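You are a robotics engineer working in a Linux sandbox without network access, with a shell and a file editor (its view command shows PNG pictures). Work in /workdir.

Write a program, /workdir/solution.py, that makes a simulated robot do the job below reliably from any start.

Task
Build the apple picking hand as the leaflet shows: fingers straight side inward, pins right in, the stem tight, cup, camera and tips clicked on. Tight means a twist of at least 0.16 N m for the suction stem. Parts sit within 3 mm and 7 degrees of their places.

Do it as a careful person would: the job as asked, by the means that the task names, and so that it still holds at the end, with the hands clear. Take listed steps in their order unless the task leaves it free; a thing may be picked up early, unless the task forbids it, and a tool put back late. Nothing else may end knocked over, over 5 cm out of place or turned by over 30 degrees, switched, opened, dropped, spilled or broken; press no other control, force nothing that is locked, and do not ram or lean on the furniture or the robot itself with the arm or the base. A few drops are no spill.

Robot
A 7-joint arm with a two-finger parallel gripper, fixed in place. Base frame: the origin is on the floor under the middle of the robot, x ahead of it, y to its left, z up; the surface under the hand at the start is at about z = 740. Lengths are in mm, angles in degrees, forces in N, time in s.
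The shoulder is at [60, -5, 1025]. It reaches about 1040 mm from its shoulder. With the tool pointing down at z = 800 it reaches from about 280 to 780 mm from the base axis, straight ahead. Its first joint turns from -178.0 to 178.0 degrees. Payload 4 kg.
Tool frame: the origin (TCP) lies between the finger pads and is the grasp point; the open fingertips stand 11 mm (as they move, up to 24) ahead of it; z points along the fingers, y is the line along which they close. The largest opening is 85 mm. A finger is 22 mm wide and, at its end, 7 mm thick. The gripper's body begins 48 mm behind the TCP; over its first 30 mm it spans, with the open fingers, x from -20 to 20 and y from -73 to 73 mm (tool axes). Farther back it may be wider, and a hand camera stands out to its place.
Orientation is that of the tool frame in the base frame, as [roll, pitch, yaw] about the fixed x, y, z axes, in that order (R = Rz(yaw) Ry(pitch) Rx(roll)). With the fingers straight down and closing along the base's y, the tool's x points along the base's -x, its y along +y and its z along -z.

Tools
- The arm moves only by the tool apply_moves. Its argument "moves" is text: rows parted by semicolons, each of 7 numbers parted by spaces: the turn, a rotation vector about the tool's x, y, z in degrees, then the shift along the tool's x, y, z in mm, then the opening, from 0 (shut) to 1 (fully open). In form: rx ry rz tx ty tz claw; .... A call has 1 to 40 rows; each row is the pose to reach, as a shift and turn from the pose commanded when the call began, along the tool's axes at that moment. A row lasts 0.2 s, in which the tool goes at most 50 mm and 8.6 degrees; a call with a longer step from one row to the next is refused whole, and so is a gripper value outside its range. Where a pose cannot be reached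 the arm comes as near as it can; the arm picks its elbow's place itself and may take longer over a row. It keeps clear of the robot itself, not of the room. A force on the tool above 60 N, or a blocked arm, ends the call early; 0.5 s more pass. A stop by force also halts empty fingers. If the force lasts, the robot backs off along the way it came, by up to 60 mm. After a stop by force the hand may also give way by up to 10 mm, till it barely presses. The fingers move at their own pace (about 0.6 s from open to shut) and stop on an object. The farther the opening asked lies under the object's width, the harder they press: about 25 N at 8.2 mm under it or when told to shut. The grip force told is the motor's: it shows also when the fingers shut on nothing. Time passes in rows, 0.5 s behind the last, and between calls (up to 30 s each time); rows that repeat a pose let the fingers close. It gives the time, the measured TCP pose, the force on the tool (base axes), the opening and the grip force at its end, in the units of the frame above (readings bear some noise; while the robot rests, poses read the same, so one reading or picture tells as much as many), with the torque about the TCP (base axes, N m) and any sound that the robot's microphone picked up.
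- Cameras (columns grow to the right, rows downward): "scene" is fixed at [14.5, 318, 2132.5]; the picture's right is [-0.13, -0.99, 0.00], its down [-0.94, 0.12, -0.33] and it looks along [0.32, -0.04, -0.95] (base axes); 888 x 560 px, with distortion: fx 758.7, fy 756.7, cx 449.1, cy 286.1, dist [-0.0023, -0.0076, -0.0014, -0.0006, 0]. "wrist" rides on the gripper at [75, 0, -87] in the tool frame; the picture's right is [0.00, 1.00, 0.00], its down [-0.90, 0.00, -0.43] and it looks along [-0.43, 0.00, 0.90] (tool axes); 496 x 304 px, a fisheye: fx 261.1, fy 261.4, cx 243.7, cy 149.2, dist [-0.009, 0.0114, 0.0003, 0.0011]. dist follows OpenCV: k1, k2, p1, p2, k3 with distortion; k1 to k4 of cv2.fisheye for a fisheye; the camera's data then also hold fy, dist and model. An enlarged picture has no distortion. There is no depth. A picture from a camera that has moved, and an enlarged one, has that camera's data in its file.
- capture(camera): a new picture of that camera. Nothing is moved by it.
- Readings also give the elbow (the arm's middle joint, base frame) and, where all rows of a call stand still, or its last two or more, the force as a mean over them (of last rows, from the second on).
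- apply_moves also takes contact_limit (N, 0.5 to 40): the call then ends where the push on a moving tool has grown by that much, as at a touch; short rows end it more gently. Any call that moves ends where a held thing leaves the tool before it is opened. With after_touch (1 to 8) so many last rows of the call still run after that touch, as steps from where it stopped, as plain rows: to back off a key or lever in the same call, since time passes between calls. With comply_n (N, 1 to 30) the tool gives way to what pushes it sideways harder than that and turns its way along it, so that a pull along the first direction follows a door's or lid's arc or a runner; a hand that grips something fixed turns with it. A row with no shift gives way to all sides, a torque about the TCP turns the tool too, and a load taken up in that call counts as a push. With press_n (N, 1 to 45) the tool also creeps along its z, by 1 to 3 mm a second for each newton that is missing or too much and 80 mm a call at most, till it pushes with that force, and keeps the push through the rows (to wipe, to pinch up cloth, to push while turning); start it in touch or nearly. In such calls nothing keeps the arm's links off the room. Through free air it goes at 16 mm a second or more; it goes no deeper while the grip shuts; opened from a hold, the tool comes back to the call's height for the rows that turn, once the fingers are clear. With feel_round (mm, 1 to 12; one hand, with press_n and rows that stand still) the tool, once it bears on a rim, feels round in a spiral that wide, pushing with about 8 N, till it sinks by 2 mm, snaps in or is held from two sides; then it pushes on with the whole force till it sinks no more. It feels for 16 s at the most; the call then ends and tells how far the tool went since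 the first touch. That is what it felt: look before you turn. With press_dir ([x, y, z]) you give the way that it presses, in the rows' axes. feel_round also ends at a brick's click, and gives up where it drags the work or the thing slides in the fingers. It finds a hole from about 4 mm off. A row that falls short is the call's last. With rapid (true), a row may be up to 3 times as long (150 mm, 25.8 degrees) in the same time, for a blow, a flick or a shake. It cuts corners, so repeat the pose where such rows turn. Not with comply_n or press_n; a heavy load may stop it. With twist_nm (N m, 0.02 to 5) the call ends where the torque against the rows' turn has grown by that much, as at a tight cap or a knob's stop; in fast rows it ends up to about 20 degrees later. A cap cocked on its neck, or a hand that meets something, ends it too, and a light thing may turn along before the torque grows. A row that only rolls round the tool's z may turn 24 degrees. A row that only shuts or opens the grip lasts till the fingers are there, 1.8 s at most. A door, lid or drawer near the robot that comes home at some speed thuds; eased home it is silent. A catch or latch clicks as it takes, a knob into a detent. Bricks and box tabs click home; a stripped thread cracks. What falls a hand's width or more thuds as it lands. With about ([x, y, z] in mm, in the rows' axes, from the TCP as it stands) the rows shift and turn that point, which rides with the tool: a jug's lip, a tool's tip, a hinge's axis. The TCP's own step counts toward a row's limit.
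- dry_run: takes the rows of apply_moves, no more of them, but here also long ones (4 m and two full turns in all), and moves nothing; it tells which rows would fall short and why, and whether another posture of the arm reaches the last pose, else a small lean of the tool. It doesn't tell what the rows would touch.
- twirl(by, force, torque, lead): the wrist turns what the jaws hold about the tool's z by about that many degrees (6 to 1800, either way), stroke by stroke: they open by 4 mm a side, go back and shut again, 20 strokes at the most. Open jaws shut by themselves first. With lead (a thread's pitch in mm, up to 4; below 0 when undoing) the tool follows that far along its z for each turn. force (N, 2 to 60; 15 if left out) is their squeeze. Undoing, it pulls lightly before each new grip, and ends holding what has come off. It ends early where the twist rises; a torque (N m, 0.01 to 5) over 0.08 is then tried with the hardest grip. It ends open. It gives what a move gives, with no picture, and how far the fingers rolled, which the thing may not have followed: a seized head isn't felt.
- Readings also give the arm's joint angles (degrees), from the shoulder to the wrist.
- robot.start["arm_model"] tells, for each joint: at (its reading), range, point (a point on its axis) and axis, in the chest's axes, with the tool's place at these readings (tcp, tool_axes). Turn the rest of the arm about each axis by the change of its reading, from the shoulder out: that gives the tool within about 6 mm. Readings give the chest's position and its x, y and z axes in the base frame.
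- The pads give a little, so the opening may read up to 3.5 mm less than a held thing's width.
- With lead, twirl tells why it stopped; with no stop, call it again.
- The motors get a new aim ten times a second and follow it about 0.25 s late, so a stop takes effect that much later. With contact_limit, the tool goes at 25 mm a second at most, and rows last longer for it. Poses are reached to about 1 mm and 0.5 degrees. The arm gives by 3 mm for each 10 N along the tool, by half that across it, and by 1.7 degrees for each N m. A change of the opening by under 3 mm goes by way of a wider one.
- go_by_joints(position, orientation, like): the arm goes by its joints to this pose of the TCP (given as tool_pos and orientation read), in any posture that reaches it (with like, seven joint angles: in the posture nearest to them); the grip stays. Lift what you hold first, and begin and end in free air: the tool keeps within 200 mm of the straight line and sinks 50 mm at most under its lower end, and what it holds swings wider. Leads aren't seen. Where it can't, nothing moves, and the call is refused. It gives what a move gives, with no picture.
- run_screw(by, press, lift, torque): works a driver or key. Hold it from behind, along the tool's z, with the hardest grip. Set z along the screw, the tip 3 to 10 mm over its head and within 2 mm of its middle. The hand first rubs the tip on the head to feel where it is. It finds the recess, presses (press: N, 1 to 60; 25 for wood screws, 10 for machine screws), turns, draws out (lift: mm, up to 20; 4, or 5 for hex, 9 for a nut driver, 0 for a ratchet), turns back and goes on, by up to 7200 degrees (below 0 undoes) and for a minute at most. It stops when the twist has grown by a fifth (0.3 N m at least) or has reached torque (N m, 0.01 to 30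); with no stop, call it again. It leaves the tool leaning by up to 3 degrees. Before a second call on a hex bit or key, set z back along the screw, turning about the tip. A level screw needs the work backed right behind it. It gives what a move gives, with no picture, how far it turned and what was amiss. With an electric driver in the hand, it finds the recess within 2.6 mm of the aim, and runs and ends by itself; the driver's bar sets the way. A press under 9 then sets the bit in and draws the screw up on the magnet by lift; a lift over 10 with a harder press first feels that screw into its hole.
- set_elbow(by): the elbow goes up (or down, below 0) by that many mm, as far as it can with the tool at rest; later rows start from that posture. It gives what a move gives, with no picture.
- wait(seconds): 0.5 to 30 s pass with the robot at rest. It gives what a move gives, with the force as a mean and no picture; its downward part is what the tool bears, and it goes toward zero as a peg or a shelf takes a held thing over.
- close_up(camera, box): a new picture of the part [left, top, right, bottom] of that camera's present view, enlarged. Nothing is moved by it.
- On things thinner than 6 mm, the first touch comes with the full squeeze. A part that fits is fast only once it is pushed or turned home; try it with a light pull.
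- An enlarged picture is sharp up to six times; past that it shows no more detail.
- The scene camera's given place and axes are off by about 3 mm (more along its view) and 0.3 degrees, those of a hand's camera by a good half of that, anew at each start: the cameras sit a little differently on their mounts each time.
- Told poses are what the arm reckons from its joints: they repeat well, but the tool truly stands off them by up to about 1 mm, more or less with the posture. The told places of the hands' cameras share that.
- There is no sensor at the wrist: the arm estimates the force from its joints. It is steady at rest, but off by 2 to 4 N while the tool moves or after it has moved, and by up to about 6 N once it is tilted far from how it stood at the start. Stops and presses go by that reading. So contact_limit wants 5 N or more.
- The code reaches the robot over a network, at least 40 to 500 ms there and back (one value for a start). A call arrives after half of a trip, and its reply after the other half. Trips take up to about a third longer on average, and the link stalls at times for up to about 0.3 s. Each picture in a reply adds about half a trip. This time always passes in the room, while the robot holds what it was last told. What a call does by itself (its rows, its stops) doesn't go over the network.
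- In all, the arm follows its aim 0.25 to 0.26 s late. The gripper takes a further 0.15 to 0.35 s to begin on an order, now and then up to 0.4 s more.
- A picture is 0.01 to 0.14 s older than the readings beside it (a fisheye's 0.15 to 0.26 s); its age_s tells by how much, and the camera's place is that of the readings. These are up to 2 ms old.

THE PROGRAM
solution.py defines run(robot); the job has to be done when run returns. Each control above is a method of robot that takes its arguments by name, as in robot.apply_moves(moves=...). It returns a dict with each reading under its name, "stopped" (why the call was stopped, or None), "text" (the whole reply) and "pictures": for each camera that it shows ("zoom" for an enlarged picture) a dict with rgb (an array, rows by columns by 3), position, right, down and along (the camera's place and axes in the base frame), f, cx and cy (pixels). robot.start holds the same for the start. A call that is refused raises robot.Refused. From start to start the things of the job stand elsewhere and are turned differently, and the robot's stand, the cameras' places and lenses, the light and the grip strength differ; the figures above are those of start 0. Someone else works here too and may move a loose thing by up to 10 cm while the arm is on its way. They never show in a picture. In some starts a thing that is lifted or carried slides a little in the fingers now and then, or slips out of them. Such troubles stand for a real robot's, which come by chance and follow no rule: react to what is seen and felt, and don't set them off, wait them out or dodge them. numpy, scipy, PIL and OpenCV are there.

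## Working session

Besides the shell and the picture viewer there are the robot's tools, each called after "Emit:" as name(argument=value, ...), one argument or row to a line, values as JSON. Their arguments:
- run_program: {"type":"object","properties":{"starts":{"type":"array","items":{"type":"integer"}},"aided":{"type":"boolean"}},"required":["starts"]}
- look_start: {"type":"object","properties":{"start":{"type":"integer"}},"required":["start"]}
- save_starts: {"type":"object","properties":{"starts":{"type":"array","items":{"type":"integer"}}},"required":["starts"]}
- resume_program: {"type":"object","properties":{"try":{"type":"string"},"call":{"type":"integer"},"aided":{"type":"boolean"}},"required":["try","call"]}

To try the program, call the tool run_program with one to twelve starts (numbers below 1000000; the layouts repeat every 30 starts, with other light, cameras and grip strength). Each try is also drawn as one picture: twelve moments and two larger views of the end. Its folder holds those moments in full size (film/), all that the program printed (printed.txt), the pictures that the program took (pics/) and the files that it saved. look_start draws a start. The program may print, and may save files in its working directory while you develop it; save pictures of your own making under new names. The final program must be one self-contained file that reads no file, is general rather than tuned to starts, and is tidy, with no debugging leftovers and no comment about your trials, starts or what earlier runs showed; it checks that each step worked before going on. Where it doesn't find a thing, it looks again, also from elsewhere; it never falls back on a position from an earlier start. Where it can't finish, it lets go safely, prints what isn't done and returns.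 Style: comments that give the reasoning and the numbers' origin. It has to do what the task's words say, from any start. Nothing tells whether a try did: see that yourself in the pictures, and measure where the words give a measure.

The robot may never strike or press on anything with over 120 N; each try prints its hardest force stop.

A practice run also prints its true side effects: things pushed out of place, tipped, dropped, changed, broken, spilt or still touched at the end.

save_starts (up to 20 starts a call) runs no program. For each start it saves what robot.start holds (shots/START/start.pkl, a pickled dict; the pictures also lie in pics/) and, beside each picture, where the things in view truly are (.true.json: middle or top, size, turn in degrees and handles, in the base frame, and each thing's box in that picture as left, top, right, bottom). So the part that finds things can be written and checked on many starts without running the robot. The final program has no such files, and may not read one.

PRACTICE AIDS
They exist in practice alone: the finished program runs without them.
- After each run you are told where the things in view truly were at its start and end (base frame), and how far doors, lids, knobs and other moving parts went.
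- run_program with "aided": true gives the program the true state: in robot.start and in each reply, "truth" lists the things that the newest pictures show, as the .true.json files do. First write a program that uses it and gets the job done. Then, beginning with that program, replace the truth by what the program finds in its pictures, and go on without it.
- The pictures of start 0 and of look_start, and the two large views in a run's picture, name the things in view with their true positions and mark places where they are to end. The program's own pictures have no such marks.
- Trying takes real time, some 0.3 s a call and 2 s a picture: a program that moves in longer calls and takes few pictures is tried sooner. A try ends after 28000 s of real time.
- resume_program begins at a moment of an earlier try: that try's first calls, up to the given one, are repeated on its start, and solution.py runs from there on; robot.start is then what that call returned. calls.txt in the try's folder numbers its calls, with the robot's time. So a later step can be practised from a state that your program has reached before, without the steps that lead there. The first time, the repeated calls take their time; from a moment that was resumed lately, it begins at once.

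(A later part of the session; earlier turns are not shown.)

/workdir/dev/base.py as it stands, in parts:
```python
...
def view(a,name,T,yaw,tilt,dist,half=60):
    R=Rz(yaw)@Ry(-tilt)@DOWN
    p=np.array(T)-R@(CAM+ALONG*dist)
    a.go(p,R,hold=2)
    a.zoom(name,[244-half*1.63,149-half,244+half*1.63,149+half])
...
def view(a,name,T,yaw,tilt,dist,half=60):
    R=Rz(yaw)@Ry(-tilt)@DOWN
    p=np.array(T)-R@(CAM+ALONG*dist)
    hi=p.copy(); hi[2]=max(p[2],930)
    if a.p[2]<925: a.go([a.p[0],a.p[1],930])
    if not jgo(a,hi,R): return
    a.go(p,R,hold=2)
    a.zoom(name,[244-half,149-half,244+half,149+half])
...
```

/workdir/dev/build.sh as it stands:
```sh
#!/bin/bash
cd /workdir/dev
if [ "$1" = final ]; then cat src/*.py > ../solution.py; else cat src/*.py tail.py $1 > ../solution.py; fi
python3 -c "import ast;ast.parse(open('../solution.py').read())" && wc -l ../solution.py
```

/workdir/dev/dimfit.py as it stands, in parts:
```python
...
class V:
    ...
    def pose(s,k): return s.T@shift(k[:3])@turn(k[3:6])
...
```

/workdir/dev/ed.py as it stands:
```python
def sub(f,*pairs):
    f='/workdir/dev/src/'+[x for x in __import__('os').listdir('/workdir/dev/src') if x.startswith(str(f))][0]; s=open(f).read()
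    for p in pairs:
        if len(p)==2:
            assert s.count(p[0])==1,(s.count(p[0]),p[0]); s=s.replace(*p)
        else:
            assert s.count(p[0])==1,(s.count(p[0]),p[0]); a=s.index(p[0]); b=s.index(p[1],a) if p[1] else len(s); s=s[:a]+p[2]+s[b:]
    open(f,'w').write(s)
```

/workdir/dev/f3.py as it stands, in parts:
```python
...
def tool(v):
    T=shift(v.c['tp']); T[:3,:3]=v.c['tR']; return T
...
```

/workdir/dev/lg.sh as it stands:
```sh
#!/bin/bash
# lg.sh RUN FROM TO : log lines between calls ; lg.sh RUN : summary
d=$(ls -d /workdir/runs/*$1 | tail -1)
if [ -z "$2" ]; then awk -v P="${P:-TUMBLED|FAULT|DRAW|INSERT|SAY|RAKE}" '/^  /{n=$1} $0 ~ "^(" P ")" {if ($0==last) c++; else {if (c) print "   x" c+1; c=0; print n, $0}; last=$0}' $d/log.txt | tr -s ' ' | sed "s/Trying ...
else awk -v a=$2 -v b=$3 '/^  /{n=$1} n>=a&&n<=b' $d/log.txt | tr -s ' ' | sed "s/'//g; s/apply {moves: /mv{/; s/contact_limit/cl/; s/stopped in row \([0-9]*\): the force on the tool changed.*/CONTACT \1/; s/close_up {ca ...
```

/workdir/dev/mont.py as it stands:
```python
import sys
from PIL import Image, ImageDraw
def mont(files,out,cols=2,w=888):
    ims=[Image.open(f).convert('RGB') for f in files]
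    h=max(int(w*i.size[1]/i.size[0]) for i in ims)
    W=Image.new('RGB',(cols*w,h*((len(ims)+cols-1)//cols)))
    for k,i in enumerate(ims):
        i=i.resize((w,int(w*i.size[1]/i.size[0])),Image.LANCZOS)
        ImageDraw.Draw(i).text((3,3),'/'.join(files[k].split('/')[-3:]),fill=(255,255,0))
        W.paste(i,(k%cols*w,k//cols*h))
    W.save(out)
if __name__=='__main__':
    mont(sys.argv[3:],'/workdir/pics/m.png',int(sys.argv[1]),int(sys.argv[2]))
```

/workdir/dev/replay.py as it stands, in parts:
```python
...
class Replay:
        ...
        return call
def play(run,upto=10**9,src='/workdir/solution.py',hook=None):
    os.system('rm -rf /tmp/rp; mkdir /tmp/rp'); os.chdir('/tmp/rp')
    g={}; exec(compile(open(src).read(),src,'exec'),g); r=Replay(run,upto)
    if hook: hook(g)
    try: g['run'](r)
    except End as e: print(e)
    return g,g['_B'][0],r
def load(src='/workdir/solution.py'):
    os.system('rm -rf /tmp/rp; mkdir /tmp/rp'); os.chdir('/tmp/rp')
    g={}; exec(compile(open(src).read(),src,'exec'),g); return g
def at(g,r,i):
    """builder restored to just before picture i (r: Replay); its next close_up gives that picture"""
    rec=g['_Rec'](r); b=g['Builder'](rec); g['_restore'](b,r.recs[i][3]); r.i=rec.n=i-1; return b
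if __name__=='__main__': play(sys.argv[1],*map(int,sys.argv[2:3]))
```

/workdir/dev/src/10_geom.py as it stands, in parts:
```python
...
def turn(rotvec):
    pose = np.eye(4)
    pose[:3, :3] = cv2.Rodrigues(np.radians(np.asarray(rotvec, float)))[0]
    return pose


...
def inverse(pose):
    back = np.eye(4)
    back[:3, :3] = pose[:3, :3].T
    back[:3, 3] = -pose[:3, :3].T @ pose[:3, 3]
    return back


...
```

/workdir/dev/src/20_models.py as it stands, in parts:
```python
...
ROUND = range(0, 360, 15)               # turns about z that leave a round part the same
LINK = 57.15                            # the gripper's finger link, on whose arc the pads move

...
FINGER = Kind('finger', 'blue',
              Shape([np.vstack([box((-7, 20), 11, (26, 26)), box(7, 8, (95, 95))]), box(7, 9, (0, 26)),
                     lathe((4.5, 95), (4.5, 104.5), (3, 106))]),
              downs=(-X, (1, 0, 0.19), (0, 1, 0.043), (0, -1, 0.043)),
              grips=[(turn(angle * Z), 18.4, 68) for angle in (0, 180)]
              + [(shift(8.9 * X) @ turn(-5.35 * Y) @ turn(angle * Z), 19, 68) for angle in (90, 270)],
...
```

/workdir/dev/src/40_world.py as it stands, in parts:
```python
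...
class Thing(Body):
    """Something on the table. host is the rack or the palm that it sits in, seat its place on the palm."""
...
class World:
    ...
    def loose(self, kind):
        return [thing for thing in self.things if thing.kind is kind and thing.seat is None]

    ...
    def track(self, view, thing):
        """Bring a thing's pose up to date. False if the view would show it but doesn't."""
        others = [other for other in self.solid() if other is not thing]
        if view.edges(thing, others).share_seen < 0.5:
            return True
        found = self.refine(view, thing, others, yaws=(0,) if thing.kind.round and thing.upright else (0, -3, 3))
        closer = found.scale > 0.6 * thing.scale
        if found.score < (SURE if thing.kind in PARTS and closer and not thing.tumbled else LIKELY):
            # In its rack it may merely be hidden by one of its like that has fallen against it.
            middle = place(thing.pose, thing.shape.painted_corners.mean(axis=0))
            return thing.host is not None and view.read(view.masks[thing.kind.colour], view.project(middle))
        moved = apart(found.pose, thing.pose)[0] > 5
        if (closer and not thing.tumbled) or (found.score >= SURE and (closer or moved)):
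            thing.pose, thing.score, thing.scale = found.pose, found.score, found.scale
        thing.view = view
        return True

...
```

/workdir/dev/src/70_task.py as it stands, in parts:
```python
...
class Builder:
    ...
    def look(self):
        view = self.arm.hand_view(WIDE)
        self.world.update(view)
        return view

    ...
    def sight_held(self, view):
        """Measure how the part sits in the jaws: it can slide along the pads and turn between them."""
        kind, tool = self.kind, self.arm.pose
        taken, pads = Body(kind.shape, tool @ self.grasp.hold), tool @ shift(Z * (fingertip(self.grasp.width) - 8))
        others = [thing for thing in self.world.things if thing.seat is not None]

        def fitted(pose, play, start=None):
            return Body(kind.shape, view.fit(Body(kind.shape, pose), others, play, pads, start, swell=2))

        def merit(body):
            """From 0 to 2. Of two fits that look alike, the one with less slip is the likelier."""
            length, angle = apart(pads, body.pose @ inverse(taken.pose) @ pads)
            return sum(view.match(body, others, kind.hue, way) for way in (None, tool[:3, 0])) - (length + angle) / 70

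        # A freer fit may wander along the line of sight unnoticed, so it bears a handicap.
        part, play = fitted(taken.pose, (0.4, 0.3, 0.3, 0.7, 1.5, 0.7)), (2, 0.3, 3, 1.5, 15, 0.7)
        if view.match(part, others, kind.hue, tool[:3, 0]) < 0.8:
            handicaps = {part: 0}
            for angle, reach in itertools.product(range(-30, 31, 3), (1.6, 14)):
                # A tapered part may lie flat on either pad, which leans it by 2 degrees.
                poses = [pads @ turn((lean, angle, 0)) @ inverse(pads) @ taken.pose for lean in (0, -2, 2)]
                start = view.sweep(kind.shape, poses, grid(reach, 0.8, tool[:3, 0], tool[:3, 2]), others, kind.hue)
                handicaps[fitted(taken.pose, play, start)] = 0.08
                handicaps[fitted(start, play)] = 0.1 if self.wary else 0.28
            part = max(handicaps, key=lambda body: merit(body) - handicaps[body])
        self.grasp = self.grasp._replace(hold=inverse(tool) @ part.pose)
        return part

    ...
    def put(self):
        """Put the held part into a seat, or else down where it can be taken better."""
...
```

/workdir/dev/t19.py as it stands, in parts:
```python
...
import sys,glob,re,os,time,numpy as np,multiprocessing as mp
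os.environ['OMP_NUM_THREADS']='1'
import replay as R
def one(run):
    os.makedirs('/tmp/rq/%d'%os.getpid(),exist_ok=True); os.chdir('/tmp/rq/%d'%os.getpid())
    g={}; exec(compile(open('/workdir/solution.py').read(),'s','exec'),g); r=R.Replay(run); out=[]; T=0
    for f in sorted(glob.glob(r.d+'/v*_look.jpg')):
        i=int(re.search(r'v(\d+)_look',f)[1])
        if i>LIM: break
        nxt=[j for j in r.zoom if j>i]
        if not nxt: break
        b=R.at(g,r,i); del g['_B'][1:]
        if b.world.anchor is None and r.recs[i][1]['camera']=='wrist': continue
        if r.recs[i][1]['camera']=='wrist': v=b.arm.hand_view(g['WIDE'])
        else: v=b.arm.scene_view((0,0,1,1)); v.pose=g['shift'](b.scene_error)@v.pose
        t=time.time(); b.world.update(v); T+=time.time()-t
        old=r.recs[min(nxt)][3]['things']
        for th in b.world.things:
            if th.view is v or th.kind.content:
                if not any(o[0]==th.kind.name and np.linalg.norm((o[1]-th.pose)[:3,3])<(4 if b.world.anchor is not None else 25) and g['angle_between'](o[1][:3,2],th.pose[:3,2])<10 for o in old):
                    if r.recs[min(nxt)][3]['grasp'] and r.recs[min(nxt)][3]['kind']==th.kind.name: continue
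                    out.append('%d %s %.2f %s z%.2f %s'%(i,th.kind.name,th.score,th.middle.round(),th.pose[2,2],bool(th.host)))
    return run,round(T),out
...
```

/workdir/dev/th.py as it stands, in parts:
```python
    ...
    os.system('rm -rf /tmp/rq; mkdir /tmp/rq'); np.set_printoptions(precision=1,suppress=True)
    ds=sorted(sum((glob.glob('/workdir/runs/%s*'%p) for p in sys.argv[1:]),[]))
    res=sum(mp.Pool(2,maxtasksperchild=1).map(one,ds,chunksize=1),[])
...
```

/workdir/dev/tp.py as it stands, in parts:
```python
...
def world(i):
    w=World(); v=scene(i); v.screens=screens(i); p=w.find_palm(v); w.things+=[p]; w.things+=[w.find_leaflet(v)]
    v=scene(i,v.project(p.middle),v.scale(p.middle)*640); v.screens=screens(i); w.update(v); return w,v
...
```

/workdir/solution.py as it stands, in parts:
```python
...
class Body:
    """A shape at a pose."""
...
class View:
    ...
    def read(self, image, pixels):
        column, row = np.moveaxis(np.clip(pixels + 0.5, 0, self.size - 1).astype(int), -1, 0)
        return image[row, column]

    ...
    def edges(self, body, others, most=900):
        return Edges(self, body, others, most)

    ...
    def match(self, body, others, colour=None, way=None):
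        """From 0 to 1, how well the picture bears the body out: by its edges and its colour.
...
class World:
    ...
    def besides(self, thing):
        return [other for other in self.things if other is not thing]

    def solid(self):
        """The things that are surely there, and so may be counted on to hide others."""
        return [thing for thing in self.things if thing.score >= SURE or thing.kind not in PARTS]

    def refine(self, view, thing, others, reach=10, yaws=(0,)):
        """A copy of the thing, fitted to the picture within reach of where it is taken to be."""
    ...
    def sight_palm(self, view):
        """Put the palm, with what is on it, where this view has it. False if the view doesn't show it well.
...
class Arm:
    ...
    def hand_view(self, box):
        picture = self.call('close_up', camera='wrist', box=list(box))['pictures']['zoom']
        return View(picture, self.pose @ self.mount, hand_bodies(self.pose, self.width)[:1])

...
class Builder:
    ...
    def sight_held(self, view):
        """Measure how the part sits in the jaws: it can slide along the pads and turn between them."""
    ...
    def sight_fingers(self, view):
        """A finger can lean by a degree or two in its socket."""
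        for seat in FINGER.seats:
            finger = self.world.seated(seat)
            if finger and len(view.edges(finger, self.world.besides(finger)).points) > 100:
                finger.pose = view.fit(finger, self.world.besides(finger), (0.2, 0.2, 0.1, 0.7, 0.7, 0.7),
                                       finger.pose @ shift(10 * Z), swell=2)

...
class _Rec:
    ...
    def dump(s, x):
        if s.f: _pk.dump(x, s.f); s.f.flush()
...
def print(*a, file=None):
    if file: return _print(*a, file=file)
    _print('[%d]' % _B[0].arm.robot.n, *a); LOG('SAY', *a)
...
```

```bash
cd /workdir/dev; cp -r src src_025; cat > t21.py <<'E'
"""how well do views tell a finger from its flipped self"""
import sys,glob,re,os,numpy as np,multiprocessing as mp,pickle
os.environ['OMP_NUM_THREADS']='1'
import replay as R
def one(d):
    run=d.split('/')[-1]
    os.makedirs('/tmp/rq/%d'%os.getpid(),exist_ok=True); os.chdir('/tmp/rq/%d'%os.getpid())
    g={}; exec(compile(open('/workdir/solution.py').read(),'s','exec'),g); r=R.Replay(run); out=[]
    F=g['FINGER']; flip=g['turn'](180*g['Z']); Body=g['Body']
    for f in sorted(glob.glob(r.d+'/v*.jpg')):
        m=re.search(r'v(\d+)_(look|held|insp)',f)
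        if not m: continue
        i=int(m[1])
        if r.recs[i][1]['camera']!='wrist': continue
        b=R.at(g,r,i); del g['_B'][1:]; w=b.world
        if w.anchor is None: continue
        fs=[t for t in w.things if t.kind is F]
        if m[2]=='look' and not any(t.host and t.seat is None for t in fs): continue
        if m[2]!='look' and not (any(t.seat is not None for t in fs) or b.kind is F): continue
        v=b.arm.hand_view(g['WIDE'])
        if m[2]=='look':
            for t in fs:
                others=[o for o in w.solid() if o is not t]
                if t.host and t.seat is None and v.edges(t,others).share_seen>=0.5:
                    a=w.refine(v,t,others,yaws=(0,-3,3)); c=w.refine(v,g['Thing'](F,a.pose@flip,t.height,t.host),others,reach=4)
                    out.append((run,i,'rack',a.score,c.score,0))
        else:
            if m[2]=='held' and b.kind is F:
                g0=b.grasp; p=b.sight_held(v); b.grasp=g0._replace(hold=g0.hold@flip); q=b.sight_held(v)
                o=[t for t in w.things if t.seat is not None]
                out.append((run,i,'held',v.match(p,o,'blue'),v.match(Body(F.shape,p.pose@flip),o,'blue'),v.match(q,o,'blue')))
            if m[2]=='insp':
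                w.sight_palm(v); b.sight_fingers(v)
                for t in fs:
                    o=w.besides(t)
                    if t.seat is not None and v.edges(t,o).share_seen>=0.3:
                        side=abs(g['unit'](v.eye-t.middle)@t.pose[:3,1])
                        out.append((run,i,'seat' ,v.match(t,o,'blue'),v.match(Body(F.shape,t.pose@flip),o,'blue'),side,b.kind.name))
    return out
if __name__=='__main__':
    ds=sorted(sum((glob.glob('/workdir/runs/%s*'%p) for p in sys.argv[1:]),[]))
    res=sum(mp.Pool(2,maxtasksperchild=1).map(one,ds,chunksize=1),[])
    pickle.dump(res,open('/tmp/t21.pkl','wb'))
E
time timeout 570 python3 t21.py 023 025; python3 - <<'E'
import pickle,numpy as np
res=pickle.load(open('/tmp/t21.pkl','rb'))
for k in ('rack','held','seat'):
    a=[x for x in res if x[2]==k]; d=np.array([x[3]-x[4] for x in a])
    print(k,len(a),np.percentile(d,[0,2,10,25,50,90]).round(2))
    for x in sorted(a,key=lambda x:x[3]-x[4])[:12]: print('  ',x[0],x[1],np.round(x[3:6],2))
E
```

```text
rack 300 [-0.49 -0.12  0.11  0.15  0.34  0.6 ]
   023_start16 173 [0.43 0.91 0.  ]
   023_start16 156 [0.51 0.88 0.  ]
   023_start16 152 [0.36 0.69 0.  ]
   023_start16 179 [0.8  0.97 0.  ]
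   023_start16 176 [0.81 0.98 0.  ]
   023_start16 111 [0.51 0.66 0.  ]
   025_start78 100 [0.34 0.46 0.  ]
   023_start16 132 [0.96 0.99 0.  ]
   023_start16 135 [0.87 0.9  0.  ]
   023_start127 124 [0.93 0.94 0.  ]
   025_start127 128 [0.99 0.99 0.  ]
   023_start127 104 [0.99 0.99 0.  ]
held 84 [-0.19  0.2   0.22  0.26  0.28  0.37]
   023_start16 185 [0.69 0.89 0.89]
   023_start106 154 [0.97 0.78 0.79]
   023_start127 131 [0.88 0.68 0.67]
   023_start152 155 [0.89 0.69 0.69]
   025_start75 157 [0.93 0.72 0.7 ]
   023_start74 153 [0.88 0.67 0.65]
   023_start45 158 [0.87 0.66 0.65]
   025_start75 155 [0.91 0.69 0.65]
   023_start45 156 [0.87 0.65 0.62]
   023_start106 152 [0.94 0.71 0.79]
   023_start152 112 [0.88 0.66 0.72]
   025_start45 156 [0.87 0.64 0.62]
seat 303 [-0.59 -0.01  0.01  0.26  0.56  0.73]
   023_start16 295 [0.28 0.87 0.18]
   023_start16 338 [0.13 0.59 0.59]
   023_start16 315 [0.42 0.87 0.37]
   023_start16 269 [0.34 0.79 0.01]
   025_start77 137 [0.94 0.96 0.  ]
   025_start78 137 [0.93 0.95 0.01]
   025_start120 125 [0.93 0.94 0.  ]
   023_start106 182 [0.94 0.95 0.  ]
   023_start180 138 [0.91 0.92 0.01]
   025_start78 117 [0.93 0.94 0.  ]
   023_start16 195 [0.95 0.96 0.  ]
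   023_start127 141 [0.92 0.92 0.  ]
real	3m50.070s
user	7m28.351s
sys	0m6.277s
```

```bash
cd /workdir/dev; grep -c HALF_TURN src/*.py; python3 - <<'E'
from ed import sub
sub(20,("LINK = 57.15  ", "HALF_TURN = turn(180 * Z)               # a finger's foot fits a socket this way round as well\nLINK = 57.15  "))
sub(40,("""        closer = found.scale > 0.6 * thing.scale
""","""        if thing.kind is FINGER and thing.host is not None:
            # While its bulge is hidden it looks alike either way round, so every view weighs both ways.
            reverse = self.refine(view, Thing(FINGER, found.pose @ HALF_TURN, thing.height, thing.host), others, 4)
            found = reverse if reverse.score > found.score + 0.05 else found
        closer = found.scale > 0.6 * thing.scale
"""))
sub(70,("""        self.grasp = self.grasp._replace(hold=inverse(tool) @ part.pose)
""","""        if kind is FINGER:      # from this close, the wrong way round matches worse by 0.2 or more
            reverse = Body(kind.shape, part.pose @ HALF_TURN)
            if view.match(reverse, others, kind.hue) > view.match(part, others, kind.hue) + 0.1:
                part = reverse
        self.grasp = self.grasp._replace(hold=inverse(tool) @ part.pose)
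"""))
E
./build.sh; cat > t22.py <<'E'
import replay as R, numpy as np
g=R.load(); r=R.Replay('023_start16')
for i in (152,156,173,176,179):
    b=R.at(g,r,i); del g['_B'][1:]; b.look()
    print(i,[(np.round(t.pose[:2,3]).tolist(),round(g['heading'](t.pose[:3,0])),round(t.score,2)) for t in b.world.loose(g['FINGER'])])
b=R.at(g,r,185); del g['_B'][1:]; h=b.grasp.hold; v=b.arm.hand_view(g['NEAR']); b.sight_held(v); print(g['apart'](h,b.grasp.hold))
vis=b.planner.put(b.kind,b.grasp,b.goal); print(vis.berth.host.kind.name, g['roll_of'](vis.tool), vis.tool[:3,3])
E
python3 t22.py; timeout 500 python3 replay.py 025_start77 | tail -3
```

```text
src/10_geom.py:0
src/20_models.py:0
src/30_vision.py:0
src/40_world.py:0
src/50_arm.py:0
src/60_plan.py:0
src/70_task.py:0
2277 ../solution.py
152 [([645.0, 331.0], -95, np.float64(0.69)), ([638.0, 276.0], -103, np.float64(0.98))]
156 [([648.0, 325.0], -102, np.float64(0.88)), ([638.0, 277.0], -103, np.float64(0.89))]
173 [([649.0, 325.0], -103, np.float64(0.91))]
176 [([648.0, 325.0], -102, np.float64(0.98))]
179 [([648.0, 324.0], -102, np.float64(0.97))]
(np.float64(1.149800992133041), np.float64(179.92946017627256))
palm 54.758683666195196 [624.31  52.05 883.98]
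[291] The hand is built.
[293] calls 293 sim 622.6 real 48
```

Emit:
run_program(
  starts=[16,75,98,123,124,125,126,128,129,130,132,133],
)

```text
start 16: the program ran to its end; ended at 694 s after 329 calls; force stops 0; side effects: none; picture: runs/026_start16/film.png
truly, at the start (base frame, mm): picker finger middle [647.0, 319.0, 805.0], turned -103.0 degrees; locking pin middle [662.0, -152.0, 774.0], turned -88.0 degrees; picker finger middle [636.0, 270.0, 805.0], turned -103.0 degrees; locking pin middle [663.0, -202.0, 774.0], turned -88.0 degrees; picker finger middle [625.0, 221.0, 805.0], turned -103.0 degrees; locking pin middle [665.0, -252.0, 774.0], turned -88.0 degrees; air filter middle [424.0, -338.0, 753.0], turned 176.0 degrees; finger tip middle [606.0, 89.0, 752.0], turned -5.0 degrees; finger tip middle [435.0, 169.0, 752.0], turned -168.0 degrees; finger tip middle [562.0, 139.0, 752.0], turned 3.0 degrees; suction stem middle [591.0, -106.0, 758.0], turned -172.0 degrees; suction cup middle [575.0, -233.0, 759.0], turned 16.0 degrees; camera module middle [698.0, -28.0, 757.0], turned -140.0 degrees; finger holder middle [638.0, 277.0, 754.0], turned -103.0 degrees; leaflet middle [862.0, 53.0, 873.0], turned -95.0 degrees
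truly, at the end (base frame, mm): picker finger middle [626.0, 55.0, 845.0], turned 60.0 degrees; locking pin middle [547.0, 10.0, 802.0], turned -89.0 degrees; picker finger middle [548.0, 10.0, 845.0], turned -180.0 degrees; locking pin middle [626.0, 57.0, 802.0], turned 151.0 degrees; picker finger middle [626.0, -35.0, 845.0], turned -60.0 degrees; locking pin middle [627.0, -36.0, 802.0], turned 30.0 degrees; finger tip middle [623.0, -29.0, 899.0], turned -4.0 degrees; finger tip middle [623.0, 50.0, 899.0], turned 177.0 degrees; finger tip middle [554.0, 10.0, 899.0], turned -12.0 degrees; suction stem middle [600.0, 10.0, 835.0], turned -166.0 degrees; suction cup middle [600.0, 10.0, 861.0], turned 16.0 degrees; camera module middle [645.0, 10.0, 811.0], turned -90.0 degrees; leaflet middle [862.0, 53.0, 873.0], turned -95.0 degrees; pin holder middle [659.0, -201.0, 762.0], turned -88.0 degrees; finger holder middle [637.0, 277.0, 754.0], turned -103.0 degrees; camera holder middle [600.0, -320.0, 752.0], turned -90.0 degrees
[327] The hand is built.
[329] calls 329 sim 693.9 real 511

start 75: the program ran to its end; ended at 649 s after 296 calls; force stops 0; side effects: none; picture: runs/026_start75/film.png
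truly, at the start (base frame, mm): picker finger middle [578.0, 467.0, 805.0], turned -92.0 degrees; locking pin middle [580.0, 118.0, 774.0], turned -89.0 degrees; picker finger middle [576.0, 417.0, 805.0], turned -92.0 degrees; locking pin middle [581.0, 68.0, 774.0], turned -89.0 degrees; picker finger middle [574.0, 367.0, 805.0], turned -92.0 degrees; locking pin middle [582.0, 18.0, 774.0], turned -89.0 degrees; air filter middle [375.0, 62.0, 753.0], turned -172.0 degrees; finger tip middle [501.0, 382.0, 752.0], turned 10.0 degrees; finger tip middle [359.0, 368.0, 752.0], turned -75.0 degrees; finger tip middle [508.0, 525.0, 752.0], turned 44.0 degrees; suction stem middle [452.0, 231.0, 758.0], turned 7.0 degrees; suction cup middle [476.0, 45.0, 759.0], turned 178.0 degrees; camera module middle [628.0, -175.0, 757.0], turned 180.0 degrees; finger holder middle [577.0, 423.0, 754.0], turned -92.0 degrees; pin holder middle [576.0, 68.0, 762.0], turned -89.0 degrees; leaflet middle [805.0, 290.0, 873.0], turned -83.0 degrees
truly, at the end (base frame, mm): picker finger middle [576.0, 255.0, 845.0], turned 60.0 degrees; locking pin middle [576.0, 257.0, 802.0], turned 149.0 degrees; picker finger middle [498.0, 210.0, 845.0], turned 180.0 degrees; locking pin middle [576.0, 164.0, 802.0], turned 30.0 degrees; picker finger middle [576.0, 165.0, 845.0], turned -60.0 degrees; locking pin middle [497.0, 210.0, 802.0], turned -90.0 degrees; finger tip middle [573.0, 171.0, 899.0], turned 11.0 degrees; finger tip middle [573.0, 250.0, 899.0], turned -75.0 degrees; finger tip middle [504.0, 210.0, 899.0], turned 45.0 degrees; suction stem middle [550.0, 210.0, 835.0], turned 10.0 degrees; suction cup middle [550.0, 210.0, 861.0], turned 178.0 degrees; camera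 module middle [595.0, 211.0, 811.0], turned -90.0 degrees; pin holder middle [576.0, 68.0, 762.0], turned -89.0 degrees; finger holder middle [577.0, 423.0, 754.0], turned -92.0 degrees; leaflet middle [805.0, 290.0, 873.0], turned -83.0 degrees; camera holder middle [550.0, -120.0, 752.0], turned -90.0 degrees
[294] The hand is built.
[296] calls 296 sim 649.2 real 492

start 98: the program ran to its end; ended at 753 s after 342 calls; force stops 0; side effects: none; picture: runs/026_start98/film.png
truly, at the start (base frame, mm): picker finger middle [831.0, -82.0, 805.0], turned -111.0 degrees; locking pin middle [571.0, -478.0, 774.0], turned -138.0 degrees; picker finger middle [812.0, -128.0, 805.0], turned -111.0 degrees; locking pin middle [534.0, -512.0, 774.0], turned -138.0 degrees; picker finger middle [794.0, -175.0, 805.0], turned -111.0 degrees; locking pin middle [497.0, -545.0, 774.0], turned -138.0 degrees; air filter middle [568.0, -229.0, 753.0], turned 177.0 degrees; finger tip middle [566.0, -171.0, 752.0], turned 106.0 degrees; finger tip middle [624.0, -62.0, 752.0], turned -45.0 degrees; finger tip middle [731.0, -201.0, 752.0], turned 171.0 degrees; suction stem middle [585.0, -382.0, 758.0], turned 81.0 degrees; suction cup middle [294.0, -339.0, 759.0], turned 64.0 degrees; camera module middle [478.0, -306.0, 757.0], turned 103.0 degrees
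truly, at the end (base frame, mm): picker finger middle [630.0, -327.0, 845.0], turned -105.0 degrees; locking pin middle [695.0, -262.0, 802.0], turned 105.0 degrees; picker finger middle [694.0, -262.0, 845.0], turned 15.0 degrees; locking pin middle [606.0, -238.0, 802.0], turned -136.0 degrees; picker finger middle [606.0, -239.0, 845.0], turned 135.0 degrees; locking pin middle [630.0, -328.0, 802.0], turned -16.0 degrees; finger tip middle [611.0, -244.0, 899.0], turned 105.0 degrees; finger tip middle [631.0, -320.0, 899.0], turned -43.0 degrees; finger tip middle [688.0, -264.0, 899.0], turned 156.0 degrees; suction stem middle [643.0, -276.0, 835.0], turned 82.0 degrees; suction cup middle [643.0, -276.0, 861.0], turned 63.0 degrees; camera module middle [675.0, -307.0, 811.0], turned 45.0 degrees; leaflet middle [885.0, -394.0, 873.0], turned -116.0 degrees; finger holder middle [814.0, -122.0, 754.0], turned -111.0 degrees; pin holder middle [531.0, -508.0, 762.0], turned -138.0 degrees
[340] The hand is built.
[342] calls 342 sim 753.1 real 569

start 123: the program ran to its end; ended at 635 s after 296 calls; force stops 0; side effects: none; picture: runs/026_start123/film.png
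truly, at the start (base frame, mm): picker finger middle [576.0, 495.0, 805.0], turned -103.0 degrees; locking pin middle [586.0, 116.0, 774.0], turned -82.0 degrees; picker finger middle [564.0, 446.0, 805.0], turned -103.0 degrees; locking pin middle [593.0, 67.0, 774.0], turned -82.0 degrees; picker finger middle [553.0, 397.0, 805.0], turned -103.0 degrees; locking pin middle [600.0, 17.0, 774.0], turned -82.0 degrees; air filter middle [517.0, 344.0, 753.0], turned -1.0 degrees; finger tip middle [401.0, 291.0, 752.0], turned 78.0 degrees; finger tip middle [359.0, 350.0, 752.0], turned 110.0 degrees; finger tip middle [406.0, 389.0, 752.0], turned -84.0 degrees; suction stem middle [457.0, 104.0, 758.0], turned -34.0 degrees; suction cup middle [450.0, 30.0, 759.0], turned -99.0 degrees; camera module middle [685.0, -5.0, 757.0], turned -116.0 degrees; pin holder middle [588.0, 66.0, 762.0], turned -82.0 degrees; camera holder middle [550.0, -120.0, 752.0], turned -90.0 degrees
truly, at the end (base frame, mm): picker finger middle [576.0, 255.0, 845.0], turned 60.0 degrees; locking pin middle [576.0, 164.0, 802.0], turned 30.0 degrees; picker finger middle [497.0, 210.0, 845.0], turned -180.0 degrees; locking pin middle [497.0, 210.0, 802.0], turned -90.0 degrees; picker finger middle [576.0, 165.0, 845.0], turned -60.0 degrees; locking pin middle [576.0, 256.0, 802.0], turned 151.0 degrees; finger tip middle [504.0, 210.0, 899.0], turned 79.0 degrees; finger tip middle [573.0, 171.0, 899.0], turned 110.0 degrees; finger tip middle [573.0, 250.0, 899.0], turned -85.0 degrees; suction stem middle [550.0, 210.0, 835.0], turned -28.0 degrees; suction cup middle [550.0, 210.0, 861.0], turned -99.0 degrees; camera module middle [595.0, 211.0, 812.0], turned -90.0 degrees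; leaflet middle [817.0, 319.0, 873.0], turned -95.0 degrees; pin holder middle [589.0, 67.0, 762.0], turned -82.0 degrees; finger holder middle [566.0, 452.0, 754.0], turned -103.0 degrees
[294] The hand is built.
[296] calls 296 sim 634.8 real 520

start 124: the program ran to its end; ended at 743 s after 326 calls; force stops 0; side effects: none; picture: runs/026_start124/film.png
truly, at the start (base frame, mm): picker finger middle [699.0, 395.0, 805.0], turned -86.0 degrees; locking pin middle [724.0, 67.0, 774.0], turned -117.0 degrees; picker finger middle [702.0, 345.0, 805.0], turned -86.0 degrees; locking pin middle [702.0, 23.0, 774.0], turned -117.0 degrees; picker finger middle [706.0, 295.0, 805.0], turned -86.0 degrees; locking pin middle [679.0, -22.0, 774.0], turned -117.0 degrees; air filter middle [578.0, 137.0, 753.0], turned -164.0 degrees; finger tip middle [613.0, 289.0, 752.0], turned -177.0 degrees; finger tip middle [586.0, 337.0, 752.0], turned -164.0 degrees; finger tip middle [550.0, 517.0, 752.0], turned 90.0 degrees; suction stem middle [506.0, 185.0, 758.0], turned 79.0 degrees; suction cup middle [464.0, 6.0, 759.0], turned 85.0 degrees; camera module middle [754.0, -137.0, 757.0], turned -14.0 degrees; camera holder middle [650.0, -120.0, 752.0], turned -90.0 degrees; pin holder middle [697.0, 25.0, 762.0], turned -117.0 degrees
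truly, at the end (base frame, mm): picker finger middle [598.0, 210.0, 845.0], turned 180.0 degrees; locking pin middle [677.0, 256.0, 802.0], turned 151.0 degrees; picker finger middle [676.0, 164.0, 845.0], turned -60.0 degrees; picker finger middle [677.0, 255.0, 845.0], turned 60.0 degrees; locking pin middle [597.0, 210.0, 802.0], turned -89.0 degrees; finger tip middle [673.0, 170.0, 899.0], turned -178.0 degrees; finger tip middle [604.0, 210.0, 899.0], turned -164.0 degrees; finger tip middle [673.0, 250.0, 899.0], turned 60.0 degrees; suction stem middle [650.0, 210.0, 835.0], turned 87.0 degrees; suction cup middle [650.0, 210.0, 861.0], turned 86.0 degrees; camera module middle [695.0, 210.0, 811.0], turned 90.0 degrees; finger holder middle [702.0, 352.0, 754.0], turned -86.0 degrees; leaflet middle [881.0, 170.0, 873.0], turned -92.0 degrees; pin holder middle [698.0, 24.0, 762.0], turned -117.0 degrees
[324] The hand is built.
[326] calls 326 sim 742.8 real 581

start 125: the program ran to its end; ended at 700 s after 325 calls; force stops 0; side effects: none; picture: runs/026_start125/film.png
truly, at the start (base frame, mm): picker finger middle [620.0, 375.0, 805.0], turned -75.0 degrees; locking pin middle [599.0, -28.0, 774.0], turned -67.0 degrees; picker finger middle [633.0, 327.0, 805.0], turned -75.0 degrees; locking pin middle [619.0, -73.0, 774.0], turned -67.0 degrees; picker finger middle [646.0, 278.0, 805.0], turned -75.0 degrees; locking pin middle [639.0, -119.0, 774.0], turned -67.0 degrees; air filter middle [469.0, 12.0, 753.0], turned 55.0 degrees; finger tip middle [519.0, 8.0, 752.0], turned 39.0 degrees; finger tip middle [546.0, 196.0, 752.0], turned -19.0 degrees; finger tip middle [513.0, 322.0, 752.0], turned 172.0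 degrees; suction stem middle [358.0, 59.0, 758.0], turned 23.0 degrees; suction cup middle [443.0, -91.0, 759.0], turned -119.0 degrees; camera module middle [441.0, 84.0, 757.0], turned 105.0 degrees; pin holder middle [615.0, -75.0, 762.0], turned -67.0 degrees; camera holder middle [550.0, -220.0, 752.0], turned -90.0 degrees
truly, at the end (base frame, mm): picker finger middle [577.0, 156.0, 845.0], turned 60.0 degrees; locking pin middle [497.0, 110.0, 802.0], turned -90.0 degrees; picker finger middle [497.0, 110.0, 845.0], turned -180.0 degrees; locking pin middle [577.0, 64.0, 802.0], turned 30.0 degrees; picker finger middle [576.0, 65.0, 845.0], turned -60.0 degrees; locking pin middle [576.0, 157.0, 802.0], turned 151.0 degrees; finger tip middle [504.0, 110.0, 899.0], turned 39.0 degrees; finger tip middle [573.0, 150.0, 899.0], turned -19.0 degrees; finger tip middle [573.0, 71.0, 899.0], turned 171.0 degrees; suction stem middle [550.0, 110.0, 835.0], turned 31.0 degrees; suction cup middle [550.0, 110.0, 861.0], turned -119.0 degrees; camera module middle [595.0, 111.0, 811.0], turned 91.0 degrees; pin holder middle [615.0, -76.0, 762.0], turned -67.0 degrees; leaflet middle [819.0, 110.0, 873.0], turned -89.0 degrees; finger holder middle [631.0, 333.0, 754.0], turned -75.0 degrees; camera holder middle [550.0, -220.0, 752.0], turned -90.0 degrees
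[323] The hand is built.
[325] calls 325 sim 700.3 real 556

start 126: the program ran to its end; ended at 755 s after 349 calls; force stops 0; side effects: none; picture: runs/026_start126/film.png
truly, at the start (base frame, mm): picker finger middle [647.0, 421.0, 805.0], turned -109.0 degrees; locking pin middle [564.0, 69.0, 774.0], turned -54.0 degrees; picker finger middle [630.0, 373.0, 805.0], turned -109.0 degrees; locking pin middle [594.0, 29.0, 774.0], turned -54.0 degrees; picker finger middle [614.0, 326.0, 805.0], turned -109.0 degrees; locking pin middle [623.0, -11.0, 774.0], turned -54.0 degrees; air filter middle [417.0, 193.0, 753.0], turned 91.0 degrees; finger tip middle [401.0, 307.0, 752.0], turned -35.0 degrees; finger tip middle [521.0, 355.0, 752.0], turned 19.0 degrees; finger tip middle [515.0, 417.0, 752.0], turned 26.0 degrees; suction stem middle [407.0, 76.0, 758.0], turned 88.0 degrees; suction cup middle [346.0, -78.0, 759.0], turned 46.0 degrees; camera module middle [615.0, -160.0, 757.0], turned -133.0 degrees; camera holder middle [550.0, -170.0, 752.0], turned -90.0 degrees; pin holder middle [590.0, 26.0, 762.0], turned -54.0 degrees
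truly, at the end (base frame, mm): picker finger middle [576.0, 205.0, 845.0], turned 60.0 degrees; locking pin middle [497.0, 160.0, 802.0], turned -90.0 degrees; picker finger middle [497.0, 160.0, 845.0], turned -180.0 degrees; picker finger middle [576.0, 115.0, 845.0], turned -60.0 degrees; locking pin middle [576.0, 206.0, 802.0], turned 151.0 degrees; finger tip middle [573.0, 200.0, 899.0], turned -34.0 degrees; finger tip middle [504.0, 160.0, 899.0], turned 18.0 degrees; finger tip middle [573.0, 120.0, 899.0], turned 26.0 degrees; suction stem middle [550.0, 160.0, 835.0], turned 94.0 degrees; suction cup middle [550.0, 160.0, 861.0], turned 47.0 degrees; camera module middle [595.0, 160.0, 811.0], turned -90.0 degrees; pin holder middle [590.0, 26.0, 762.0], turned -54.0 degrees; leaflet middle [831.0, 211.0, 873.0], turned -99.0 degrees; finger holder middle [633.0, 380.0, 754.0], turned -109.0 degrees; camera holder middle [550.0, -170.0, 752.0], turned -90.0 degrees
[18] Trying again, since the air filter slipped out of the fingers.
[347] The hand is built.
[349] calls 349 sim 754.7 real 554

start 128: the program ran to its end; ended at 740 s after 348 calls; force stops 0; side effects: none; picture: runs/026_start128/film.png
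truly, at the start (base frame, mm): picker finger middle [831.0, -82.0, 805.0], turned -111.0 degrees; locking pin middle [571.0, -478.0, 774.0], turned -138.0 degrees; picker finger middle [812.0, -128.0, 805.0], turned -111.0 degrees; locking pin middle [534.0, -512.0, 774.0], turned -138.0 degrees; picker finger middle [794.0, -175.0, 805.0], turned -111.0 degrees; locking pin middle [497.0, -545.0, 774.0], turned -138.0 degrees; air filter middle [568.0, -229.0, 753.0], turned 177.0 degrees; finger tip middle [566.0, -171.0, 752.0], turned 106.0 degrees; finger tip middle [624.0, -62.0, 752.0], turned -45.0 degrees; finger tip middle [731.0, -201.0, 752.0], turned 171.0 degrees; suction stem middle [585.0, -382.0, 758.0], turned 81.0 degrees; suction cup middle [294.0, -339.0, 759.0], turned 64.0 degrees; camera module middle [478.0, -306.0, 757.0], turned 103.0 degrees
truly, at the end (base frame, mm): picker finger middle [630.0, -326.0, 845.0], turned -105.0 degrees; locking pin middle [695.0, -262.0, 802.0], turned 106.0 degrees; picker finger middle [694.0, -262.0, 845.0], turned 15.0 degrees; locking pin middle [606.0, -238.0, 802.0], turned -135.0 degrees; picker finger middle [606.0, -239.0, 845.0], turned 135.0 degrees; locking pin middle [630.0, -328.0, 802.0], turned -16.0 degrees; finger tip middle [611.0, -243.0, 899.0], turned 105.0 degrees; finger tip middle [632.0, -320.0, 899.0], turned -44.0 degrees; finger tip middle [688.0, -264.0, 899.0], turned 157.0 degrees; suction stem middle [643.0, -276.0, 835.0], turned 82.0 degrees; suction cup middle [643.0, -276.0, 861.0], turned 64.0 degrees; camera module middle [676.0, -307.0, 811.0], turned 45.0 degrees; leaflet middle [885.0, -394.0, 873.0], turned -116.0 degrees; finger holder middle [815.0, -122.0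, 754.0], turned -111.0 degrees; pin holder middle [531.0, -508.0, 762.0], turned -138.0 degrees
[34] Trying again, since the suction stem is no longer where it was.
[346] The hand is built.
[348] calls 348 sim 739.6 real 546

start 129: the program ran to its end; ended at 704 s after 325 calls; force stops 0; side effects: none; picture: runs/026_start129/film.png
truly, at the start (base frame, mm): picker finger middle [706.0, 474.0, 805.0], turned -97.0 degrees; locking pin middle [695.0, 101.0, 774.0], turned -93.0 degrees; picker finger middle [700.0, 424.0, 805.0], turned -97.0 degrees; locking pin middle [692.0, 51.0, 774.0], turned -93.0 degrees; picker finger middle [694.0, 375.0, 805.0], turned -97.0 degrees; locking pin middle [689.0, 1.0, 774.0], turned -93.0 degrees; air filter middle [514.0, 315.0, 753.0], turned 143.0 degrees; finger tip middle [618.0, 104.0, 752.0], turned -12.0 degrees; finger tip middle [665.0, 291.0, 752.0], turned 175.0 degrees; finger tip middle [626.0, 335.0, 752.0], turned -76.0 degrees; suction stem middle [532.0, 138.0, 758.0], turned 160.0 degrees; suction cup middle [561.0, 43.0, 759.0], turned -79.0 degrees; camera module middle [774.0, 55.0, 757.0], turned -144.0 degrees
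truly, at the end (base frame, mm): picker finger middle [598.0, 210.0, 845.0], turned 180.0 degrees; locking pin middle [676.0, 257.0, 802.0], turned 150.0 degrees; picker finger middle [676.0, 165.0, 845.0], turned -60.0 degrees; locking pin middle [677.0, 164.0, 802.0], turned 29.0 degrees; picker finger middle [676.0, 256.0, 845.0], turned 60.0 degrees; locking pin middle [597.0, 211.0, 802.0], turned -90.0 degrees; finger tip middle [604.0, 210.0, 899.0], turned -12.0 degrees; finger tip middle [673.0, 250.0, 899.0], turned -170.0 degrees; finger tip middle [673.0, 171.0, 899.0], turned -76.0 degrees; suction stem middle [650.0, 210.0, 835.0], turned 162.0 degrees; suction cup middle [650.0, 210.0, 861.0], turned -79.0 degrees; camera module middle [695.0, 211.0, 811.0], turned -90.0 degrees; leaflet middle [887.0, 305.0, 873.0], turned -83.0 degrees; finger holder middle [701.0, 431.0, 754.0], turned -97.0 degrees; pin holder middle [686.0, 51.0, 762.0], turned -93.0 degrees
[323] The hand is built.
[325] calls 325 sim 704.3 real 534

start 130: the program ran to its end; ended at 722 s after 313 calls; force stops 0; side effects: none; picture: runs/026_start130/film.png
truly, at the start (base frame, mm): picker finger middle [706.0, 193.0, 805.0], turned -95.0 degrees; locking pin middle [712.0, -196.0, 774.0], turned -83.0 degrees; picker finger middle [702.0, 144.0, 805.0], turned -95.0 degrees; locking pin middle [718.0, -246.0, 774.0], turned -83.0 degrees; picker finger middle [698.0, 94.0, 805.0], turned -95.0 degrees; locking pin middle [725.0, -295.0, 774.0], turned -83.0 degrees; air filter middle [655.0, 27.0, 753.0], turned -26.0 degrees; finger tip middle [617.0, 39.0, 752.0], turned 50.0 degrees; finger tip middle [552.0, -17.0, 752.0], turned 110.0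 degrees; finger tip middle [596.0, 114.0, 752.0], turned -80.0 degrees; suction stem middle [512.0, -129.0, 758.0], turned 44.0 degrees; suction cup middle [584.0, -339.0, 759.0], turned -62.0 degrees; camera module middle [491.0, -340.0, 757.0], turned 70.0 degrees; pin holder middle [714.0, -246.0, 762.0], turned -83.0 degrees; camera holder middle [600.0, -420.0, 752.0], turned -90.0 degrees
truly, at the end (base frame, mm): picker finger middle [626.0, -135.0, 845.0], turned -60.0 degrees; locking pin middle [547.0, -90.0, 802.0], turned -90.0 degrees; picker finger middle [626.0, -45.0, 845.0], turned 60.0 degrees; locking pin middle [626.0, -44.0, 802.0], turned 151.0 degrees; picker finger middle [548.0, -90.0, 845.0], turned -180.0 degrees; finger tip middle [623.0, -130.0, 899.0], turned 34.0 degrees; finger tip middle [623.0, -50.0, 899.0], turned 110.0 degrees; finger tip middle [554.0, -90.0, 899.0], turned -80.0 degrees; suction stem middle [600.0, -90.0, 835.0], turned 34.0 degrees; suction cup middle [600.0, -90.0, 861.0], turned -32.0 degrees; camera module middle [645.0, -90.0, 811.0], turned 90.0 degrees; pin holder middle [713.0, -246.0, 762.0], turned -83.0 degrees; leaflet middle [911.0, -116.0, 873.0], turned -92.0 degrees; finger holder middle [703.0, 150.0, 754.0], turned -94.0 degrees; camera holder middle [600.0, -420.0, 752.0], turned -90.0 degrees
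[311] The hand is built.
[313] calls 313 sim 721.9 real 546

start 132: the program ran to its end; ended at 860 s after 369 calls; force stops 0; side effects: none; picture: runs/026_start132/film.png
truly, at the start (base frame, mm): picker finger middle [715.0, 375.0, 805.0], turned -88.0 degrees; locking pin middle [655.0, -15.0, 774.0], turned -91.0 degrees; picker finger middle [717.0, 325.0, 805.0], turned -88.0 degrees; locking pin middle [654.0, -65.0, 774.0], turned -91.0 degrees; picker finger middle [719.0, 275.0, 805.0], turned -88.0 degrees; locking pin middle [653.0, -115.0, 774.0], turned -91.0 degrees; air filter middle [576.0, 200.0, 753.0], turned 108.0 degrees; finger tip middle [504.0, 136.0, 752.0], turned 164.0 degrees; finger tip middle [617.0, 305.0, 752.0], turned -175.0 degrees; finger tip middle [508.0, 300.0, 752.0], turned -105.0 degrees; suction stem middle [538.0, -8.0, 758.0], turned -28.0 degrees; suction cup middle [399.0, -104.0, 759.0], turned 54.0 degrees; camera module middle [644.0, -212.0, 748.0], turned -62.0 degrees; pin holder middle [649.0, -65.0, 762.0], turned -91.0 degrees
truly, at the end (base frame, mm): picker finger middle [597.0, 111.0, 845.0], turned -180.0 degrees; locking pin middle [597.0, 111.0, 802.0], turned -90.0 degrees; picker finger middle [676.0, 65.0, 845.0], turned -60.0 degrees; locking pin middle [677.0, 64.0, 802.0], turned 29.0 degrees; picker finger middle [676.0, 156.0, 845.0], turned 60.0 degrees; locking pin middle [676.0, 157.0, 802.0], turned 151.0 degrees; finger tip middle [673.0, 150.0, 899.0], turned 164.0 degrees; finger tip middle [673.0, 70.0, 899.0], turned -174.0 degrees; finger tip middle [604.0, 111.0, 899.0], turned -105.0 degrees; suction stem middle [650.0, 110.0, 835.0], turned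 -17.0 degrees; suction cup middle [650.0, 110.0, 861.0], turned 54.0 degrees; camera module middle [695.0, 111.0, 811.0], turned -90.0 degrees; pin holder middle [649.0, -64.0, 762.0], turned -91.0 degrees; leaflet middle [888.0, 179.0, 873.0], turned -91.0 degrees; finger holder middle [717.0, 332.0, 754.0], turned -88.0 degrees; camera holder middle [719.0, -195.0, 752.0], turned -101.0 degrees
[367] The hand is built.
[369] calls 369 sim 860.3 real 614

start 133: the program ran to its end; ended at 628 s after 302 calls; force stops 0; side effects: none; picture: runs/026_start133/film.png
truly, at the start (base frame, mm): picker finger middle [661.0, 373.0, 805.0], turned -60.0 degrees; locking pin middle [698.0, 66.0, 774.0], turned -87.0 degrees; picker finger middle [685.0, 330.0, 805.0], turned -60.0 degrees; locking pin middle [701.0, 16.0, 774.0], turned -87.0 degrees; picker finger middle [710.0, 286.0, 805.0], turned -60.0 degrees; locking pin middle [704.0, -34.0, 774.0], turned -87.0 degrees; air filter middle [638.0, 87.0, 753.0], turned 72.0 degrees; finger tip middle [565.0, 216.0, 752.0], turned 99.0 degrees; finger tip middle [458.0, 179.0, 752.0], turned 77.0 degrees; finger tip middle [457.0, 248.0, 752.0], turned -13.0 degrees; suction stem middle [448.0, 48.0, 758.0], turned 56.0 degrees; suction cup middle [547.0, 27.0, 759.0], turned -96.0 degrees; camera module middle [613.0, -217.0, 757.0], turned 149.0 degrees; pin holder middle [696.0, 16.0, 762.0], turned -87.0 degrees; finger holder middle [682.0, 335.0, 754.0], turned -60.0 degrees
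truly, at the end (base frame, mm): picker finger middle [597.0, 161.0, 845.0], turned -180.0 degrees; locking pin middle [677.0, 114.0, 802.0], turned 28.0 degrees; picker finger middle [676.0, 115.0, 845.0], turned -60.0 degrees; locking pin middle [597.0, 160.0, 802.0], turned -90.0 degrees; picker finger middle [676.0, 206.0, 845.0], turned 60.0 degrees; locking pin middle [676.0, 207.0, 802.0], turned 151.0 degrees; finger tip middle [673.0, 200.0, 899.0], turned 99.0 degrees; finger tip middle [604.0, 160.0, 899.0], turned 77.0 degrees; finger tip middle [673.0, 120.0, 899.0], turned -6.0 degrees; suction stem middle [650.0, 160.0, 835.0], turned 54.0 degrees; suction cup middle [650.0, 160.0, 861.0], turned -96.0 degrees; camera module middle [695.0, 161.0, 811.0], turned -90.0 degrees; leaflet middle [898.0, 253.0, 873.0], turned -86.0 degrees; finger holder middle [682.0, 335.0, 754.0], turned -60.0 degrees; pin holder middle [696.0, 16.0, 762.0], turned -87.0 degrees
[300] The hand is built.
[302] calls 302 sim 627.6 real 507
```

```bash
cd /workdir/dev; for s in 124 126 130; do echo == $s; P="INSPECT pin|SAY" ./lg.sh 026_start$s; done; grep -h twirl ../runs/026_*/log.txt | sed 's/.*\] //' | cut -c1-150 | head -14; grep -c HARNESS ../runs/026_*/log.txt | grep -v ':0'; grep -h INSPECT ../runs/026_*/log.txt | tr -d '[]' | awk '{n=NF; k=$2 ($3 ~ /^[a-z]/ ? $3 : ""); p=$(n-3); l=$(n-2); if(!(k in c)||p>mp[k])mp[k]=p; if(l>ml[k])ml[k]=l; c[k]++} END{for(k in c) print k,c[k],"max proud",mp[k],"max lean",ml[k]}'
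F=""; for s in 124 126 130; do for n in $(P="INSPECT pin" ./lg.sh 026_start$s | cut -d' ' -f1 | tail -3); do F="$F ../runs/026_start$s/v${n}_insp.jpg"; done; done; python3 mont.py 3 400 $F
```

```text
== 124
214 INSPECT pin [0.3 0.23] match 0.97
240 INSPECT pin [1.14 0.63] match 0.57
264 INSPECT pin [0.99 0.97] match 1.00
324 SAY The hand is built.
326 SAY calls 326 sim 742.8 real 581
== 126
18 SAY the air filter slipped out of the fingers.
237 INSPECT pin [0.28 2.08] match 0.70
260 INSPECT pin [0.41 0.24] match 0.98
287 INSPECT pin [0.9 0.78] match 0.95
347 SAY The hand is built.
349 SAY calls 349 sim 754.7 real 554
== 130
189 INSPECT pin [0.39 0.68] match 0.91
213 INSPECT pin [0.34 1.8 ] match 0.97
237 INSPECT pin [1.69 0.91] match 0.97
247 INSPECT pin [1.07 0.64] match 0.98
311 SAY The hand is built.
313 SAY calls 313 sim 721.9 real 546
 1000.0 
 424.0 the twist at the wrist rose to the torque asked for
 1020.0 
 415.0 the twist at the wrist rose to the torque asked for
 810.0 
 605.0 the twist at the wrist rose to the torque asked for
 800.0 
 630.0 the twist at the wrist rose to the torque asked for
 1000.0 
 425.0 the twist at the wrist rose to the torque asked for
 1020.0 
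 399.0 the twist at the wrist rose to the torque asked for
 920.0 
 502.0 the twist at the wrist rose to the torque asked for
camera 12 max proud 1.14 max lean 0.92
suctionstem 24 max proud 7.34 max lean 1.09
finger 43 max proud 1.9 max lean 0.59
airfilter 12 max proud 0.64 max lean 0.37
fingertip 36 max proud 1.05 max lean 1.38
suctioncup 12 max proud 0.66 max lean 0.38
pin 37 max proud 1.69 max lean 2.08
```

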